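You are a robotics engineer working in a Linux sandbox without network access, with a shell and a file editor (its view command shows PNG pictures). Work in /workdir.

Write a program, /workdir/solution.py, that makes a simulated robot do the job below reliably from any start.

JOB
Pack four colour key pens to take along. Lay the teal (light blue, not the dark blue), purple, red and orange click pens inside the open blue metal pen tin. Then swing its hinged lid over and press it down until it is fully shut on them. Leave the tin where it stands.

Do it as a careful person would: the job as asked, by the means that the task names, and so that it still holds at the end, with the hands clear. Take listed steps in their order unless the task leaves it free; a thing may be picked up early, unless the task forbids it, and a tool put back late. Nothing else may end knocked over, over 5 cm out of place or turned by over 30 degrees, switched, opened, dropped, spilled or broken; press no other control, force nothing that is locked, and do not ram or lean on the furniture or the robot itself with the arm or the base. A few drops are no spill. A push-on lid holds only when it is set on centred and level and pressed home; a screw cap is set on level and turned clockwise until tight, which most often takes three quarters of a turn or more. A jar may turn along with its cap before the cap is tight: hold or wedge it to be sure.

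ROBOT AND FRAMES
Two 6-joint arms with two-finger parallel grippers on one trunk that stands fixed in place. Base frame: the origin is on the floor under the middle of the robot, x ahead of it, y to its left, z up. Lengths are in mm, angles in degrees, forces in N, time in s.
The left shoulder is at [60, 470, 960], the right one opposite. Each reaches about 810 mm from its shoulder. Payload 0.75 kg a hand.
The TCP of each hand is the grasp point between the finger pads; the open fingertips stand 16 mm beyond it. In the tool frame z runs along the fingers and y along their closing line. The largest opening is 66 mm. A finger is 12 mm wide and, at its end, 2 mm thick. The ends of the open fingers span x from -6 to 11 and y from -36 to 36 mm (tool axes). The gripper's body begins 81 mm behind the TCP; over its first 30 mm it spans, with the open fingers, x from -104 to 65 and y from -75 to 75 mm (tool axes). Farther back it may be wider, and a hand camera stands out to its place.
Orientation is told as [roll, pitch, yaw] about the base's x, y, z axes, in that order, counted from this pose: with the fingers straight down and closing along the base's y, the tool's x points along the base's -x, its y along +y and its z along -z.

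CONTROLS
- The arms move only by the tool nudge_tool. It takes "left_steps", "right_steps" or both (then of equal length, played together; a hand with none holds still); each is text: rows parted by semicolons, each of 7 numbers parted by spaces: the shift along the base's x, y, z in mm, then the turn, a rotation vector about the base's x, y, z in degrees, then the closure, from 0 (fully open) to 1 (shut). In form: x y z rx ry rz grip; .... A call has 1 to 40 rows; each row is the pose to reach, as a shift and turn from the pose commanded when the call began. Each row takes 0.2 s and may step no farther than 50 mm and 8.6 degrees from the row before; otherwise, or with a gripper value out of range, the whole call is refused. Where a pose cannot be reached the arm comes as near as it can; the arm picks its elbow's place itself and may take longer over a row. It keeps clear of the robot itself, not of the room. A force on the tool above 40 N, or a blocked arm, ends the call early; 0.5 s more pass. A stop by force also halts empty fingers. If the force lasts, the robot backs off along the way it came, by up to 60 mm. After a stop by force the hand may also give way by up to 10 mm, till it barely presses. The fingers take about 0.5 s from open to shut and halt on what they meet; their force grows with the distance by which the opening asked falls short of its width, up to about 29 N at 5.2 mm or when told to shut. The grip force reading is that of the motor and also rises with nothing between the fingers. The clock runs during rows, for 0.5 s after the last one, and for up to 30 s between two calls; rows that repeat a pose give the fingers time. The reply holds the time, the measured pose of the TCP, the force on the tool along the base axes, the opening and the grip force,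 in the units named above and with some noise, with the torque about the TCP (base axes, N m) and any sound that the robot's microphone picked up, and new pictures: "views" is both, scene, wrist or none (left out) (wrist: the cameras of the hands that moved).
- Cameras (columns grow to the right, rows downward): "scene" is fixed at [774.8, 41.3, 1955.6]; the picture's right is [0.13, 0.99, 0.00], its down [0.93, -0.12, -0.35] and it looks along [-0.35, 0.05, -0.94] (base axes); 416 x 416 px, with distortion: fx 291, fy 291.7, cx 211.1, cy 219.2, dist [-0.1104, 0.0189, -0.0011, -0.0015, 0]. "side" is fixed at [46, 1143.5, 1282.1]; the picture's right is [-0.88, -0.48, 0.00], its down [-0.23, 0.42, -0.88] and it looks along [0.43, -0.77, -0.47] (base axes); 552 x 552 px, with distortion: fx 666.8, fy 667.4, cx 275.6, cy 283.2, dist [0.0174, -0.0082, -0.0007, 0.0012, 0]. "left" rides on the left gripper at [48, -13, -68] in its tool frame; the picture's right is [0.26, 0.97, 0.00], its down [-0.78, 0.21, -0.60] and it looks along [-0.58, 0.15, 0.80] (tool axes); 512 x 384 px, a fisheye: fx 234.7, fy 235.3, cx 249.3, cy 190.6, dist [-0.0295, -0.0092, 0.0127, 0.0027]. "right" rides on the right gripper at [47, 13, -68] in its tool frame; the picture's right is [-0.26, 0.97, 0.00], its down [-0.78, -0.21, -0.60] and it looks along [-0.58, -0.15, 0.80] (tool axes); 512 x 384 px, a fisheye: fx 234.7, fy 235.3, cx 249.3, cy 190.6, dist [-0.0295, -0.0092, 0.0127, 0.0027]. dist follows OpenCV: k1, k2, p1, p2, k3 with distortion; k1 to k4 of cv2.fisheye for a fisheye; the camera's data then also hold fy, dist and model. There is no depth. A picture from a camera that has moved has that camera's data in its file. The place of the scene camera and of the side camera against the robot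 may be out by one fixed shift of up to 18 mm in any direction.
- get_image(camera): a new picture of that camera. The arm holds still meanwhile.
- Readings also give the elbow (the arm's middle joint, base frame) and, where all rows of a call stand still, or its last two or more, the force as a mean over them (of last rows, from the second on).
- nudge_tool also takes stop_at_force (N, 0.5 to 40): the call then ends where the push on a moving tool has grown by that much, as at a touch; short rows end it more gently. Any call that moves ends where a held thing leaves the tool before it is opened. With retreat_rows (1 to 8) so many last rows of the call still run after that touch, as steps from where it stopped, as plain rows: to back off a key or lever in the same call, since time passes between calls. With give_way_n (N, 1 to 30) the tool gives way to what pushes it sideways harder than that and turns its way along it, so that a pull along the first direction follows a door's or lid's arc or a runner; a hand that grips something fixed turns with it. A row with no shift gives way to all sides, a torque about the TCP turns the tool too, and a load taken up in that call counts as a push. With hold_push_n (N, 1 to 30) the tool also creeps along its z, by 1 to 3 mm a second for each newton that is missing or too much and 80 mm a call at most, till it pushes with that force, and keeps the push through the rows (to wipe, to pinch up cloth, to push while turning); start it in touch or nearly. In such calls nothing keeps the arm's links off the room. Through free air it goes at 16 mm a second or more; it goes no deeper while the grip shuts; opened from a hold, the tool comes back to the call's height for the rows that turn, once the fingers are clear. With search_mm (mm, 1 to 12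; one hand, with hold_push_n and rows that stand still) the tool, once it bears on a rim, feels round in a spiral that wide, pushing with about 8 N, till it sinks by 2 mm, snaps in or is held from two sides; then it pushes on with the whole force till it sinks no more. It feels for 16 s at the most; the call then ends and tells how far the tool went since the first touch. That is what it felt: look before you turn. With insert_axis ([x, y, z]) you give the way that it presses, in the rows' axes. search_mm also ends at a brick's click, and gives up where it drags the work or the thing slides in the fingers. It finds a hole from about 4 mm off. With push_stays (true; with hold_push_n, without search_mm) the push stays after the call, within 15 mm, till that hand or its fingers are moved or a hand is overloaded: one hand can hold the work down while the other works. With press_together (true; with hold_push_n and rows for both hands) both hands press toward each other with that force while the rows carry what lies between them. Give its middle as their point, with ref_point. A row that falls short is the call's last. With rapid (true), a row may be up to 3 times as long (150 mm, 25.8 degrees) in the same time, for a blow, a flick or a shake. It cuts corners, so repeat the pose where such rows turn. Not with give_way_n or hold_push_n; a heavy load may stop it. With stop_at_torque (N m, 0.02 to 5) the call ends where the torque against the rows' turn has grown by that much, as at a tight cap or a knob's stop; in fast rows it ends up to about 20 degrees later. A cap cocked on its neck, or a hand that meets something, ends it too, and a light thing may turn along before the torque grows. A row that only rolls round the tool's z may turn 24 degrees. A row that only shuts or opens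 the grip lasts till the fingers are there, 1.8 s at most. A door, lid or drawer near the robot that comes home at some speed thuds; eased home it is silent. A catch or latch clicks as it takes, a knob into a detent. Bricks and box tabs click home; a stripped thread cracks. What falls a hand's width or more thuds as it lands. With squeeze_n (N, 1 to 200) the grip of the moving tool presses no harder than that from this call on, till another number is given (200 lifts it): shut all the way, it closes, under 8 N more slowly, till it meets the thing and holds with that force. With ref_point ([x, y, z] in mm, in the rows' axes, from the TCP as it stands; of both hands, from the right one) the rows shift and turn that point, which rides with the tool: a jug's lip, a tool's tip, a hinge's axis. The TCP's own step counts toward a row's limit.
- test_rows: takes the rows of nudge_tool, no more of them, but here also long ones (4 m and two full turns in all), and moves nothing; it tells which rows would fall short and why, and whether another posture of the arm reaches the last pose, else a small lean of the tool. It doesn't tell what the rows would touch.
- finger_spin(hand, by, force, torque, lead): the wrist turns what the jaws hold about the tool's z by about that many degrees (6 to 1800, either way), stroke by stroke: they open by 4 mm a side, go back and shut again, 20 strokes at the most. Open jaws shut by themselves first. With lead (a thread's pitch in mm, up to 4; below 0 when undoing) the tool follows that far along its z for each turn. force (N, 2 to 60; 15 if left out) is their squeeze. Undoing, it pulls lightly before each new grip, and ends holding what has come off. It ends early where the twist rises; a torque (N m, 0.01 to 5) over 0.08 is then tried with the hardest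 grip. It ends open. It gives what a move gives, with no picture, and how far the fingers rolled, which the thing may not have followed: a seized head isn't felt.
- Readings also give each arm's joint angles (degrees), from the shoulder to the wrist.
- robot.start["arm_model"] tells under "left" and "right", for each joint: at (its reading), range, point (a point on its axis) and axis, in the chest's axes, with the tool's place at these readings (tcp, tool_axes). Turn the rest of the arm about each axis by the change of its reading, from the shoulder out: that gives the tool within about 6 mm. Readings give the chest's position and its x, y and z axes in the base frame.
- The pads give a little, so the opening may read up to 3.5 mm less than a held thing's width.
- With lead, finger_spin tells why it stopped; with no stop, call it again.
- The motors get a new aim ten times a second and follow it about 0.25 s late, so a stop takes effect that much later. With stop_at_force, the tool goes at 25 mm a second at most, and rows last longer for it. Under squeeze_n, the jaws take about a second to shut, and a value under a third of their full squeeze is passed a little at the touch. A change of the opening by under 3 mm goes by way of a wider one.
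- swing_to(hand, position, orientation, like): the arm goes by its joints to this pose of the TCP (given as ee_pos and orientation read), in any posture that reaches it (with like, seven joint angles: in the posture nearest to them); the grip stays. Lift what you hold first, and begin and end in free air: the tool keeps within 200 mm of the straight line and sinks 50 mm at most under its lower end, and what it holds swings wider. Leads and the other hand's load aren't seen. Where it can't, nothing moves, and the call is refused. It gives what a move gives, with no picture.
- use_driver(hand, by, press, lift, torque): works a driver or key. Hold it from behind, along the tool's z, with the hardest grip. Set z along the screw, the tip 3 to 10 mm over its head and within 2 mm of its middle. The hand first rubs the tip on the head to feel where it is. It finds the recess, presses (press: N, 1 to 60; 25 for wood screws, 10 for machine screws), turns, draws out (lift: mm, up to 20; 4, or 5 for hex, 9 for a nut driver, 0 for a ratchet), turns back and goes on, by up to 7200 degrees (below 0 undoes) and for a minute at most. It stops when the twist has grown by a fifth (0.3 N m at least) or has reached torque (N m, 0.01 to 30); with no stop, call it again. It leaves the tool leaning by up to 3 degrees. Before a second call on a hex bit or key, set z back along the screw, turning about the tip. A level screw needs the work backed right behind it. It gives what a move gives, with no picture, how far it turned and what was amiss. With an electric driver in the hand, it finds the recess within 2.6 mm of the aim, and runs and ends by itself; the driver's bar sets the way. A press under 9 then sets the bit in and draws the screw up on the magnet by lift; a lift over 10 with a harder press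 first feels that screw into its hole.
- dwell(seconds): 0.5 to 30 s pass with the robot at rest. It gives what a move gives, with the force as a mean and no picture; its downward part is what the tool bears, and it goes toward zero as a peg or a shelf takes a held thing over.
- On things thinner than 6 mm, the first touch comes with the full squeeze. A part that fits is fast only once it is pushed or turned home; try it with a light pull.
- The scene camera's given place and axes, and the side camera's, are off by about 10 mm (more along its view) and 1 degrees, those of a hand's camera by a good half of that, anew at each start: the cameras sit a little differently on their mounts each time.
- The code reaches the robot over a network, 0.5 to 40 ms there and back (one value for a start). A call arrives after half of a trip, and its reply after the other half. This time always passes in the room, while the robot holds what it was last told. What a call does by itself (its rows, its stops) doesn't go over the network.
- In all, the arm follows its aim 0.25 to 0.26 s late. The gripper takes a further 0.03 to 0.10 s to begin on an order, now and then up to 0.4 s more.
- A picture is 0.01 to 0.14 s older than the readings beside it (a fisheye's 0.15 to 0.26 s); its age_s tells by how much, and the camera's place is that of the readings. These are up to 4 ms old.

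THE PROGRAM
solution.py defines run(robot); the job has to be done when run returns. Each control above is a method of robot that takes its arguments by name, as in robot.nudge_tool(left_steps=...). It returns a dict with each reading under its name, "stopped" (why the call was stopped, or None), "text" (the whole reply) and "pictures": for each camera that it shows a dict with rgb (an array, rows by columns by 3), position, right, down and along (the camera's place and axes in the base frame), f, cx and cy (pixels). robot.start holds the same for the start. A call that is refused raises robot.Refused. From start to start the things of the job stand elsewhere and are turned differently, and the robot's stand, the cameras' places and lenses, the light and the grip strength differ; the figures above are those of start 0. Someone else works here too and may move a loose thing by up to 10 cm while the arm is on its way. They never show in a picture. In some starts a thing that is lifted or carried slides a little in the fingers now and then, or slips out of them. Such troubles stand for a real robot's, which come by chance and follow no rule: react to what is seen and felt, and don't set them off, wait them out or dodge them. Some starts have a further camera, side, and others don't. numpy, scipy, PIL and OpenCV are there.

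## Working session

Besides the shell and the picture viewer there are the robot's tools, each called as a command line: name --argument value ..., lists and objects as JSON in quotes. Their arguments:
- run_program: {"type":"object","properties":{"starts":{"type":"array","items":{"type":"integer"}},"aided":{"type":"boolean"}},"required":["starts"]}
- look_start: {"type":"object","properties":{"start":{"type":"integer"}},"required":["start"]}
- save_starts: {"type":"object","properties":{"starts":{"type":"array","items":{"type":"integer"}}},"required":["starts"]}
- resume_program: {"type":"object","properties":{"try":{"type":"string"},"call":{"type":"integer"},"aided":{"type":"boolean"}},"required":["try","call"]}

Start 0 reads:
time: 0.0
left_ee_pos: [292.3, 367.4, 1062.5]
left_orientation: [0.2, 0.3, -0.1]
left_contact_force: [1.2, 0.9, 0.3]
left_torque: [0.03, 0.07, 0.01]
left_gripper_width: 65.7
left_grasp_force: 0.0
left_joint angles: [23.9, -19.6, 0.0, 109.7, 0.0, 90.4, 23.7]
left_elbow: [19.5, 487.0, 1261.7]
right_ee_pos: [395.6, -470.3, 1036.5]
right_orientation: [-0.1, 0.5, 0.2]
right_contact_force: [-0.6, 0.4, -0.7]
right_torque: [0.01, 0.01, -0.02]
right_gripper_width: 65.9
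right_grasp_force: 0.1
right_joint angles: [0.0, -3.9, 0.0, 99.1, -0.1, 85.4, -0.2]
right_elbow: [101.7, -470.6, 1262.2]
chest position: [0.0, -0.0, 959.9]
chest axes: [[1.0, 0.0, 0.0], [0.0, 1.0, 0.0], [0.0, 0.0, 1.0]]
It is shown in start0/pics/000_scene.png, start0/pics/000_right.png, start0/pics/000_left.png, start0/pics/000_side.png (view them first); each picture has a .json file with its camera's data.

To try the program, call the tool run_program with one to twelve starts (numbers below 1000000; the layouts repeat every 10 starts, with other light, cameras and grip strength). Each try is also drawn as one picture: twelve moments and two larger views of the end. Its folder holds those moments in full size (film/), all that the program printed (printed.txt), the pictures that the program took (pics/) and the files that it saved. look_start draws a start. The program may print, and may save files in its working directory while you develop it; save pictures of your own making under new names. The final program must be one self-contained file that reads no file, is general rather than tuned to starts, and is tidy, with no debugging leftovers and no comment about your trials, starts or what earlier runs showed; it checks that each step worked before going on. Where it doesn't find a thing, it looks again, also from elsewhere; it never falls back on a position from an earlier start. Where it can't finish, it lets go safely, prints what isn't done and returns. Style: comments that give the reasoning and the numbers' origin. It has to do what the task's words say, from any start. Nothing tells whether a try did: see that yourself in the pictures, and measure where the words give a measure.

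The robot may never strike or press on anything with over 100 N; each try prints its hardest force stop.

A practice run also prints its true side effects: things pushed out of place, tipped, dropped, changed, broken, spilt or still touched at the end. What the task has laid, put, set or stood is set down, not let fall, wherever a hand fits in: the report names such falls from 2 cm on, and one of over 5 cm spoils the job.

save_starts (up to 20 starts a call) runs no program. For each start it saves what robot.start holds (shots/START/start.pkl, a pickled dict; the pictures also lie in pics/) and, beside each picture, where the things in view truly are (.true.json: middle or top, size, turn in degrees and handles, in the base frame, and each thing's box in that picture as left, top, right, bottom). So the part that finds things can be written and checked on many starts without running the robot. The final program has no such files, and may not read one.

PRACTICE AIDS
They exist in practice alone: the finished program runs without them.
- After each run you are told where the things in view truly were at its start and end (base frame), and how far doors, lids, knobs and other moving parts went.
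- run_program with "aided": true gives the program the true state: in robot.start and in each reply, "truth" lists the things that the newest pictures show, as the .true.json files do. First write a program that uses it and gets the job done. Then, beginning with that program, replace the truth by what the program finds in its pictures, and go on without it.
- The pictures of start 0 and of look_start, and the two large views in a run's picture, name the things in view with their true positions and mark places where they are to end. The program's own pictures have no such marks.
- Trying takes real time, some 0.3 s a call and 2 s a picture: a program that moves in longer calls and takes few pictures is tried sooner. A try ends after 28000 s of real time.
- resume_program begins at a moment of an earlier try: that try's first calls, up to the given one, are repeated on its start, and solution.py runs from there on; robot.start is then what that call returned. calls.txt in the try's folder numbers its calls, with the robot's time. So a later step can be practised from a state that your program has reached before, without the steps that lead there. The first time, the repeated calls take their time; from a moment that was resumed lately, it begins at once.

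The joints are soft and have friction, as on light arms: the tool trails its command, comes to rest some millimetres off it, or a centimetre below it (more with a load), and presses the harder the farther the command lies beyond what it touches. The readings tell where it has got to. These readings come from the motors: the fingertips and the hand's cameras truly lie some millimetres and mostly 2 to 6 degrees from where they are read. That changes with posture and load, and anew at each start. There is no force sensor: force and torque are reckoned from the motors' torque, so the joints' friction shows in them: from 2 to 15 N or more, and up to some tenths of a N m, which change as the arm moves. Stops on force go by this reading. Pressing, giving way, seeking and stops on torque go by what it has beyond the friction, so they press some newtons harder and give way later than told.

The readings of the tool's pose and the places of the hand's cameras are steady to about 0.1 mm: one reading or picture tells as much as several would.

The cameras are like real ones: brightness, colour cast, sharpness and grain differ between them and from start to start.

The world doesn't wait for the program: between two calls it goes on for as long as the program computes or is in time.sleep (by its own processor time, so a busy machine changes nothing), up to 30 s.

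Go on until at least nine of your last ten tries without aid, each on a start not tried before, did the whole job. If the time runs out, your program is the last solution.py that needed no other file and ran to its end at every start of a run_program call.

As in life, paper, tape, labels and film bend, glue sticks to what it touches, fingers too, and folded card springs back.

```bash
cd /workdir; ls -laR . | head -50; cat start0/pics/*.json; nproc; free -g; python3 -c "import numpy, scipy, cv2, PIL; print(numpy.__version__, scipy.__version__, cv2.__version__, PIL.__version__)"; python3 --version; pip list 2>/dev/null
```

```text
.:
total 16
drwxr-xr-x  4 agent agent 4096 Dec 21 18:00 .
drwxr-xr-x 22 root  root  4096 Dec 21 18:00 ..
drwxr-xr-x  2 agent agent 4096 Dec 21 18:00 pics
drwxr-xr-x  3 agent agent 4096 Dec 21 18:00 start0

./pics:
total 8
drwxr-xr-x 2 agent agent 4096 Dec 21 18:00 .
drwxr-xr-x 4 agent agent 4096 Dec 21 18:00 ..

./start0:
total 12
drwxr-xr-x 3 agent agent 4096 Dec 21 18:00 .
drwxr-xr-x 4 agent agent 4096 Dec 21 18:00 ..
drwxr-xr-x 2 agent agent 4096 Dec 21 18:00 pics

./start0/pics:
total 1120
drwxr-xr-x 2 agent agent   4096 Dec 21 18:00 .
drwxr-xr-x 3 agent agent   4096 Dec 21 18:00 ..
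-rw-r--r-- 1 agent agent    272 Jan  1  1970 000_left.json
-rw-r--r-- 1 agent agent 242210 Jan  1  1970 000_left.png
-rw-r--r-- 1 agent agent    272 Jan  1  1970 000_right.json
-rw-r--r-- 1 agent agent 221945 Jan  1  1970 000_right.png
-rw-r--r-- 1 agent agent    274 Jan  1  1970 000_scene.json
-rw-r--r-- 1 agent agent 251776 Jan  1  1970 000_scene.png
-rw-r--r-- 1 agent agent    276 Jan  1  1970 000_side.json
-rw-r--r-- 1 agent agent 393285 Jan  1  1970 000_side.png
{"position": [244.3, 354.6, 1130.1], "right": [-0.2523, 0.9676, 0.0055], "down": [0.7796, 0.1999, 0.5935], "along": [0.5731, 0.154, -0.8048], "f": 234.7, "cx": 249.3, "cy": 190.6, "fy": 235.3, "dist": [-0.0295, -0.0092, 0.0127, 0.0027], "model": "fisheye", "age_s": 0.196}{"position": [350.1, -458.4, 1103.9], "right": [0.2551, 0.9669, -0.003], "down": [0.781, -0.2042, 0.5901], "along": [0.57, -0.1529, -0.8073], "f": 234.7, "cx": 249.3, "cy": 190.6, "fy": 235.3, "dist": [-0.0295, -0.0092, 0.0127, 0.0027], "model": "fisheye", "age_s": 0.252}{"position": [774.8, 41.3, 1955.6], "right": [0.1309, 0.9914, 0.0], "down": [0.9284, -0.1226, -0.3508], "along": [-0.3478, 0.0459, -0.9364], "f": 291.0, "cx": 211.1, "cy": 219.2, "fy": 291.7, "dist": [-0.1104, 0.0189, -0.0011, -0.0015, 0], "model": "radial", "age_s": 0.028}{"position": [46.0, 1143.5, 1282.1], "right": [-0.8751, -0.4839, 0.0], "down": [-0.2297, 0.4154, -0.8802], "along": [0.4259, -0.7702, -0.4747], "f": 666.8, "cx": 275.6, "cy": 283.2, "fy": 667.4, "dist": [0.0174, -0.0082, -0.0007, 0.0012, 0], "model": "radial", "age_s": 0.042}2
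               total        used        free      shared  buff/cache   available
Mem:               3           0           3           0           0           3
Swap:              0           0           0
2.3.5 1.16.1 4.12.0 12.3.0
Python 3.13.15
```

View /workdir/start0/pics/000_scene.png

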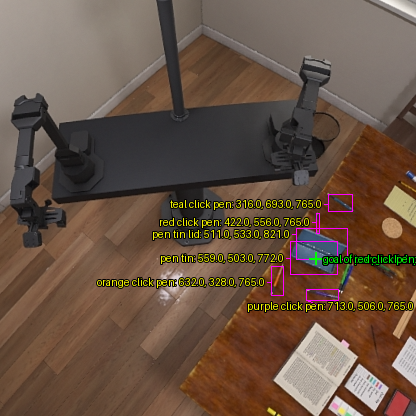

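View /workdir/start0/pics/000_right.png

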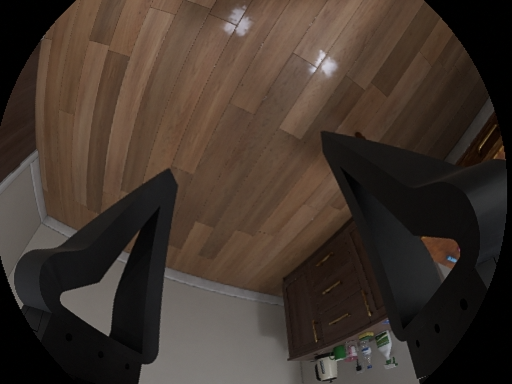

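View /workdir/start0/pics/000_left.png

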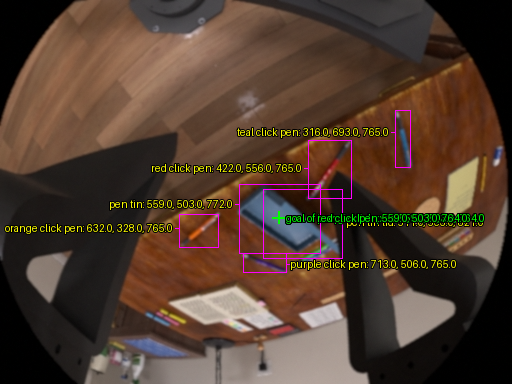

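View /workdir/start0/pics/000_side.png

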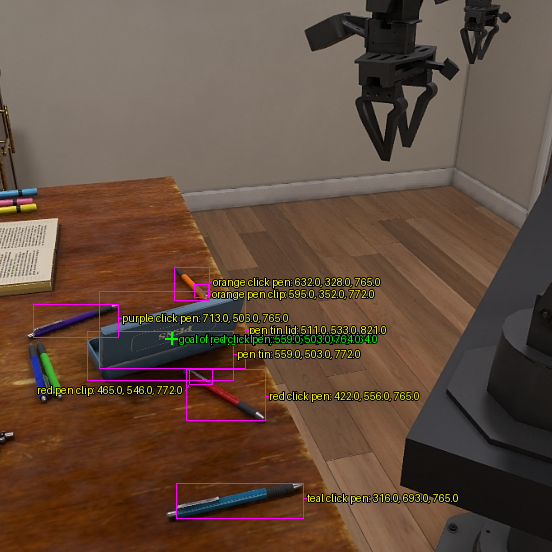

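save_starts --starts '[0,1,2,3,4,5,6,7,8,9,10,11,12,13,14,15,16,17,18,19]'

```text
shots/0: start.pkl, pics/000_scene.true.json, pics/000_right.true.json, pics/000_left.true.json, pics/000_side.true.json
shots/1: start.pkl, pics/000_scene.true.json, pics/000_right.true.json, pics/000_left.true.json, pics/000_side.true.json
shots/2: start.pkl, pics/000_scene.true.json, pics/000_right.true.json, pics/000_left.true.json, pics/000_side.true.json
shots/3: start.pkl, pics/000_scene.true.json, pics/000_right.true.json, pics/000_left.true.json, pics/000_side.true.json
shots/4: start.pkl, pics/000_scene.true.json, pics/000_right.true.json, pics/000_left.true.json, pics/000_side.true.json
shots/5: start.pkl, pics/000_scene.true.json, pics/000_right.true.json, pics/000_left.true.json, pics/000_side.true.json
shots/6: start.pkl, pics/000_scene.true.json, pics/000_right.true.json, pics/000_left.true.json, pics/000_side.true.json
shots/7: start.pkl, pics/000_scene.true.json, pics/000_right.true.json, pics/000_left.true.json, pics/000_side.true.json
shots/8: start.pkl, pics/000_scene.true.json, pics/000_right.true.json, pics/000_left.true.json, pics/000_side.true.json
shots/9: start.pkl, pics/000_scene.true.json, pics/000_right.true.json, pics/000_left.true.json, pics/000_side.true.json
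shots/10: start.pkl, pics/000_scene.true.json, pics/000_right.true.json, pics/000_left.true.json, pics/000_side.true.json
shots/11: start.pkl, pics/000_scene.true.json, pics/000_right.true.json, pics/000_left.true.json, pics/000_side.true.json
shots/12: start.pkl, pics/000_scene.true.json, pics/000_right.true.json, pics/000_left.true.json, pics/000_side.true.json
shots/13: start.pkl, pics/000_scene.true.json, pics/000_right.true.json, pics/000_left.true.json, pics/000_side.true.json
shots/14: start.pkl, pics/000_scene.true.json, pics/000_right.true.json, pics/000_left.true.json, pics/000_side.true.json
shots/15: start.pkl, pics/000_scene.true.json, pics/000_right.true.json, pics/000_left.true.json, pics/000_side.true.json
shots/16: start.pkl, pics/000_scene.true.json, pics/000_right.true.json, pics/000_left.true.json, pics/000_side.true.json
shots/17: start.pkl, pics/000_scene.true.json, pics/000_right.true.json, pics/000_left.true.json, pics/000_side.true.json
shots/18: start.pkl, pics/000_scene.true.json, pics/000_right.true.json, pics/000_left.true.json, pics/000_side.true.json
shots/19: start.pkl, pics/000_scene.true.json, pics/000_right.true.json, pics/000_left.true.json, pics/000_side.true.json
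```

```bash
cd /workdir; ls shots/0 shots/0/pics; for f in shots/0/pics/*.true.json; do echo $f; cat $f; echo; done; python3 -c "
import pickle
d=pickle.load(open('shots/0/start.pkl','rb'))
for k,v in d.items():
    if k=='pictures':
        for c,p in v.items():
            print(c,{a:(b.shape if a=='rgb' else b) for a,b in p.items()})
    else: print(k,repr(v))
"
```

```text
shots/0:
pics
start.pkl

shots/0/pics:
000_left.json
000_left.png
000_left.true.json
000_right.json
000_right.png
000_right.true.json
000_scene.json
000_scene.png
000_scene.true.json
000_side.json
000_side.png
000_side.true.json
shots/0/pics/000_left.true.json
{"time_s": 0.0, "things": [{"name": "teal click pen", "centre": [316.0, 693.0, 765.0], "size": [134.0, 10.0, 10.0], "yaw": -134.0, "tilt": 0, "foot_top_z": [760.0, 770.0], "box": [395, 110, 410, 167]}, {"name": "pen tin", "top": [559.0, 503.0, 764.0], "size": [180.0, 65.0], "yaw": 58.0}, {"name": "purple click pen", "centre": [713.0, 506.0, 765.0], "size": [134.0, 10.0, 10.0], "yaw": -112.0, "tilt": 0, "foot_top_z": [760.0, 770.0], "box": [243, 253, 286, 272]}, {"name": "orange click pen", "centre": [632.0, 328.0, 765.0], "size": [134.0, 10.0, 10.0], "yaw": -32.0, "tilt": 0, "foot_top_z": [760.0, 770.0], "box": [179, 214, 218, 247]}, {"name": "red click pen", "centre": [422.0, 556.0, 765.0], "size": [134.0, 10.0, 10.0], "yaw": 166.0, "tilt": 0, "foot_top_z": [760.0, 770.0], "box": [308, 140, 351, 198]}, {"name": "pen tin lid", "centre": [511.0, 533.0, 821.0], "handles": [[498.0, 541.0, 854.0]], "moves": "turns", "axis": [-0.53, -0.85, 0.0], "pivot": [526.0, 524.0, 785.0], "now": 115.0, "shut_open": [0.0, 115.0], "box": [263, 189, 342, 258]}, {"name": "red pen clip", "centre": [465.0, 546.0, 772.0], "moves": "turns", "axis": [0.23, 0.97, 0.0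], "pivot": [484.0, 541.0, 772.0], "now": -0.0, "shut_open": [0.0, 9.0]}, {"name": "orange pen clip", "centre": [595.0, 352.0, 772.0], "moves": "turns", "axis": [-0.53, -0.85, 0.0], "pivot": [579.0, 362.0, 772.0], "now": -0.0, "shut_open": [0.0, 9.0]}, {"name": "pen tin", "centre": [559.0, 503.0, 772.0], "size": [190.0, 75.0, 24.0], "yaw": 58.0, "tilt": 0, "foot_top_z": [760.0, 784.0], "box": [239, 184, 320, 253]}]}
shots/0/pics/000_right.true.json
{"time_s": 0.0, "things": [{"name": "teal click pen", "centre": [316.0, 693.0, 765.0], "size": [134.0, 10.0, 10.0], "yaw": -134.0, "tilt": 0, "foot_top_z": [760.0, 770.0]}, {"name": "pen tin", "top": [559.0, 503.0, 764.0], "size": [180.0, 65.0], "yaw": 58.0}, {"name": "purple click pen", "centre": [713.0, 506.0, 765.0], "size": [134.0, 10.0, 10.0], "yaw": -112.0, "tilt": 0, "foot_top_z": [760.0, 770.0]}, {"name": "orange click pen", "centre": [632.0, 328.0, 765.0], "size": [134.0, 10.0, 10.0], "yaw": -32.0, "tilt": 0, "foot_top_z": [760.0, 770.0]}, {"name": "red click pen", "centre": [422.0, 556.0, 765.0], "size": [134.0, 10.0, 10.0], "yaw": 166.0, "tilt": 0, "foot_top_z": [760.0, 770.0]}, {"name": "pen tin lid", "centre": [511.0, 533.0, 821.0], "handles": [[498.0, 541.0, 854.0]], "moves": "turns", "axis": [-0.53, -0.85, 0.0], "pivot": [526.0, 524.0, 785.0], "now": 115.0, "shut_open": [0.0, 115.0]}, {"name": "red pen clip", "centre": [465.0, 546.0, 772.0], "moves": "turns", "axis": [0.23, 0.97, 0.0], "pivot": [484.0, 541.0, 772.0], "now": -0.0, "shut_open": [0.0, 9.0]}, {"name": "orange pen clip", "centre": [595.0, 352.0, 772.0], "moves": "turns", "axis": [-0.53, -0.85, 0.0], "pivot": [579.0, 362.0, 772.0], "now": -0.0, "shut_open": [0.0, 9.0]}, {"name": "pen tin", "centre": [559.0, 503.0, 772.0], "size": [190.0, 75.0, 24.0],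 "yaw": 58.0, "tilt": 0, "foot_top_z": [760.0, 784.0]}]}
shots/0/pics/000_scene.true.json
{"time_s": 0.0, "things": [{"name": "teal click pen", "centre": [316.0, 693.0, 765.0], "size": [134.0, 10.0, 10.0], "yaw": -134.0, "tilt": 0, "foot_top_z": [760.0, 770.0], "box": [328, 194, 352, 211]}, {"name": "pen tin", "top": [559.0, 503.0, 764.0], "size": [180.0, 65.0], "yaw": 58.0}, {"name": "purple click pen", "centre": [713.0, 506.0, 765.0], "size": [134.0, 10.0, 10.0], "yaw": -112.0, "tilt": 0, "foot_top_z": [760.0, 770.0], "box": [306, 289, 338, 300]}, {"name": "orange click pen", "centre": [632.0, 328.0, 765.0], "size": [134.0, 10.0, 10.0], "yaw": -32.0, "tilt": 0, "foot_top_z": [760.0, 770.0], "box": [271, 266, 283, 295]}, {"name": "red click pen", "centre": [422.0, 556.0, 765.0], "size": [134.0, 10.0, 10.0], "yaw": 166.0, "tilt": 0, "foot_top_z": [760.0, 770.0], "box": [316, 213, 319, 233]}, {"name": "pen tin lid", "centre": [511.0, 533.0, 821.0], "handles": [[498.0, 541.0, 854.0]], "moves": "turns", "axis": [-0.53, -0.85, 0.0], "pivot": [526.0, 524.0, 785.0], "now": 115.0, "shut_open": [0.0, 115.0], "box": [296, 228, 347, 259]}, {"name": "red pen clip", "centre": [465.0, 546.0, 772.0], "moves": "turns", "axis": [0.23, 0.97, 0.0], "pivot": [484.0, 541.0, 772.0], "now": -0.0, "shut_open": [0.0, 9.0]}, {"name": "orange pen clip", "centre": [595.0, 352.0, 772.0], "moves": "turns", "axis": [-0.53, -0.85, 0.0], "pivot": [579.0, 362.0, 772.0], "now": -0.0, "shut_open": [0.0, 9.0]}, {"name": "pen tin", "centre": [559.0, 503.0, 772.0], "size": [190.0, 75.0, 24.0], "yaw": 58.0, "tilt": 0, "foot_top_z": [760.0, 784.0], "box": [290, 241, 337, 274]}]}
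shots/0/pics/000_side.true.json
{"time_s": 0.0, "things": [{"name": "teal click pen", "centre": [316.0, 693.0, 765.0], "size": [134.0, 10.0, 10.0], "yaw": -134.0, "tilt": 0, "foot_top_z": [760.0, 770.0], "box": [176, 483, 303, 518]}, {"name": "pen tin", "top": [559.0, 503.0, 764.0], "size": [180.0, 65.0], "yaw": 58.0}, {"name": "purple click pen", "centre": [713.0, 506.0, 765.0], "size": [134.0, 10.0, 10.0], "yaw": -112.0, "tilt": 0, "foot_top_z": [760.0, 770.0], "box": [33, 304, 118, 337]}, {"name": "orange click pen", "centre": [632.0, 328.0, 765.0], "size": [134.0, 10.0, 10.0], "yaw": -32.0, "tilt": 0, "foot_top_z": [760.0, 770.0], "box": [174, 267, 209, 300]}, {"name": "red click pen", "centre": [422.0, 556.0, 765.0], "size": [134.0, 10.0, 10.0], "yaw": 166.0, "tilt": 0, "foot_top_z": [760.0, 770.0], "box": [186, 369, 265, 420]}, {"name": "pen tin lid", "centre": [511.0, 533.0, 821.0], "handles": [[498.0, 541.0, 854.0]], "moves": "turns", "axis": [-0.53, -0.85, 0.0], "pivot": [526.0, 524.0, 785.0], "now": 115.0, "shut_open": [0.0, 115.0], "box": [99, 291, 245, 368]}, {"name": "red pen clip", "centre": [465.0, 546.0, 772.0], "moves": "turns", "axis": [0.23, 0.97, 0.0], "pivot": [484.0, 541.0, 772.0], "now": -0.0, "shut_open": [0.0, 9.0], "box": [189, 369, 212, 384]}, {"name": "orange pen clip", "centre": [595.0, 352.0, 772.0], "moves": "turns", "axis": [-0.53, -0.85, 0.0], "pivot": [579.0, 362.0, 772.0], "now": -0.0, "shut_open": [0.0, 9.0], "box": [194, 284, 208, 297]}, {"name": "pen tin", "centre": [559.0, 503.0, 772.0], "size": [190.0, 75.0, 24.0], "yaw": 58.0, "tilt": 0, "foot_top_z": [760.0, 784.0], "box": [87, 331, 233, 380]}]}
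stopped None
text 'time: 0.0\nleft_ee_pos: [292.3, 367.4, 1062.5]\nleft_orientation: [0.2, 0.3, -0.1]\nleft_contact_force: [1.2, 0.9, 0.3]\nleft_torque: [0.03, 0.07, 0.01]\nleft_gripper_width: 65.7\nleft_grasp_force: 0.0\nleft_joint angles: [23.9, -19.6, 0.0, 109.7, 0.0, 90.4, 23.7]\nleft_elbow: [19.5, 487.0, 1261.7]\nright_ee_pos: [395.6, -470.3, 1036.5]\nright_orientation: [-0.1, 0.5, 0.2]\nright_contact_force: [-0.6, 0.4, -0.7]\nright_torque: [0.01, 0.01, -0.02]\nright_gripper_width: 65.9\nright_grasp_force: 0.1\nright_joint angles: [0.0, -3.9, 0.0, 99.1, -0.1, 85.4, -0.2]\nright_elbow: [101.7, -470.6, 1262.2]\nchest position: [0.0, -0.0, 959.9]\nchest axes: [[1.0, 0.0, 0.0], [0.0, 1.0, 0.0], [0.0, 0.0, 1.0]]'
time 0.0
left_ee_pos [292.3, 367.4, 1062.5]
left_orientation [0.2, 0.3, -0.1]
left_contact_force [1.2, 0.9, 0.3]
left_torque [0.03, 0.07, 0.01]
left_gripper_width 65.7
left_grasp_force 0.0
left_joint angles [23.9, -19.6, 0.0, 109.7, 0.0, 90.4, 23.7]
left_elbow [19.5, 487.0, 1261.7]
right_ee_pos [395.6, -470.3, 1036.5]
right_orientation [-0.1, 0.5, 0.2]
right_contact_force [-0.6, 0.4, -0.7]
right_torque [0.01, 0.01, -0.02]
right_gripper_width 65.9
right_grasp_force 0.1
right_joint angles [0.0, -3.9, 0.0, 99.1, -0.1, 85.4, -0.2]
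right_elbow [101.7, -470.6, 1262.2]
chest position [0.0, -0.0, 959.9]
chest axes [[1.0, 0.0, 0.0], [0.0, 1.0, 0.0], [0.0, 0.0, 1.0]]
scene {'position': array([ 774.8,   41.3, 1955.6]), 'right': array([0.1309, 0.9914, 0.    ]), 'down': array([ 0.9284, -0.1226, -0.3508]), 'along': array([-0.3478,  0.0459, -0.9364]), 'f': 291.0, 'cx': 211.1, 'cy': 219.2, 'fy': 291.7, 'dist': array([-0.1104,  0.0189, -0.0011, -0.0015,  0.    ]), 'model': 'radial', 'age_s': 0.028, 'rgb': (416, 416, 3)}
right {'position': array([ 350.1, -458.4, 1103.9]), 'right': array([ 0.2551,  0.9669, -0.003 ]), 'down': array([ 0.781 , -0.2042,  0.5901]), 'along': array([ 0.57  , -0.1529, -0.8073]), 'f': 234.7, 'cx': 249.3, 'cy': 190.6, 'fy': 235.3, 'dist': array([-0.0295, -0.0092,  0.0127,  0.0027]), 'model': 'fisheye', 'age_s': 0.252, 'rgb': (384, 512, 3)}
left {'position': array([ 244.3,  354.6, 1130.1]), 'right': array([-0.2523,  0.9676,  0.0055]), 'down': array([0.7796, 0.1999, 0.5935]), 'along': array([ 0.5731,  0.154 , -0.8048]), 'f': 234.7, 'cx': 249.3, 'cy': 190.6, 'fy': 235.3, 'dist': array([-0.0295, -0.0092,  0.0127,  0.0027]), 'model': 'fisheye', 'age_s': 0.196, 'rgb': (384, 512, 3)}
side {'position': array([  46. , 1143.5, 1282.1]), 'right': array([-0.8751, -0.4839,  0.    ]), 'down': array([-0.2297,  0.4154, -0.8802]), 'along': array([ 0.4259, -0.7702, -0.4747]), 'f': 666.8, 'cx': 275.6, 'cy': 283.2, 'fy': 667.4, 'dist': array([ 0.0174, -0.0082, -0.0007,  0.0012,  0.    ]), 'model': 'radial', 'age_s': 0.042, 'rgb': (552, 552, 3)}
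arm_model {'left': {'at': [23.88, -19.61, 0.0, 109.68, -0.05, 90.37, 23.73], 'range': [[-175.0, 175.0], [-104.0, 70.0], [0.0, 0.0], [2.0, 178.0], [-175.0, 175.0], [-105.0, 126.0], [-175.0, 175.0]], 'point': [[60.0, 470.0, -48.0], [60.0, 470.0, 0.0], [60.0, 470.0, 0.0], [19.2, 488.1, 302.6], [202.1, 407.1, 302.3], [293.5, 366.6, 302.2], [292.9, 367.0, 197.5]], 'axis': [[0.0, 0.0, -1.0], [0.4048, 0.9144, 0.0], [0.0, 0.0, 0.0], [0.4048, 0.9144, 0.0], [-0.9144, 0.4048, 0.0012], [0.4048, 0.9144, 0.0008], [0.0066, -0.0038, 1.0]], 'slides': [False, False, False, False, False, False, False], 'tcp': [292.3, 367.4, 102.5], 'tool_axes': [[-1.0, 0.0018, 0.0058], [0.0018, 1.0, 0.0038], [-0.0058, 0.0038, -1.0]]}, 'right': {'at': [-0.02, -3.93, 0.0, 99.11, -0.1, 85.38, -0.23], 'range': [[-175.0, 175.0], [-104.0, 70.0], [0.0, 0.0], [2.0, 178.0], [-175.0, 175.0], [-105.0, 126.0], [-175.0, 175.0]], 'point': [[60.0, -470.0, -48.1], [60.0, -470.0, 0.0], [60.0, -470.0, 0.0], [98.9, -470.0, 303.4], [298.0, -470.1, 285.3], [397.6, -470.1, 276.3], [396.6, -470.3, 171.5]], 'axis': [[0.0, 0.0, 1.0], [0.0003, 1.0, 0.0], [0.0, 0.0, 0.0], [0.0003, 1.0, 0.0], [0.9959, -0.0003, -0.0903], [0.0001, 1.0, -0.0017], [-0.0098, -0.0017, -1.0]], 'slides': [False, False, False, False, False, False, False], 'tcp': [395.7, -470.4, 76.5], 'tool_axes': [[-1.0, -0.003, 0.0091], [-0.003, 1.0, -0.0017], [-0.009, -0.0017, -1.0]]}}
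```

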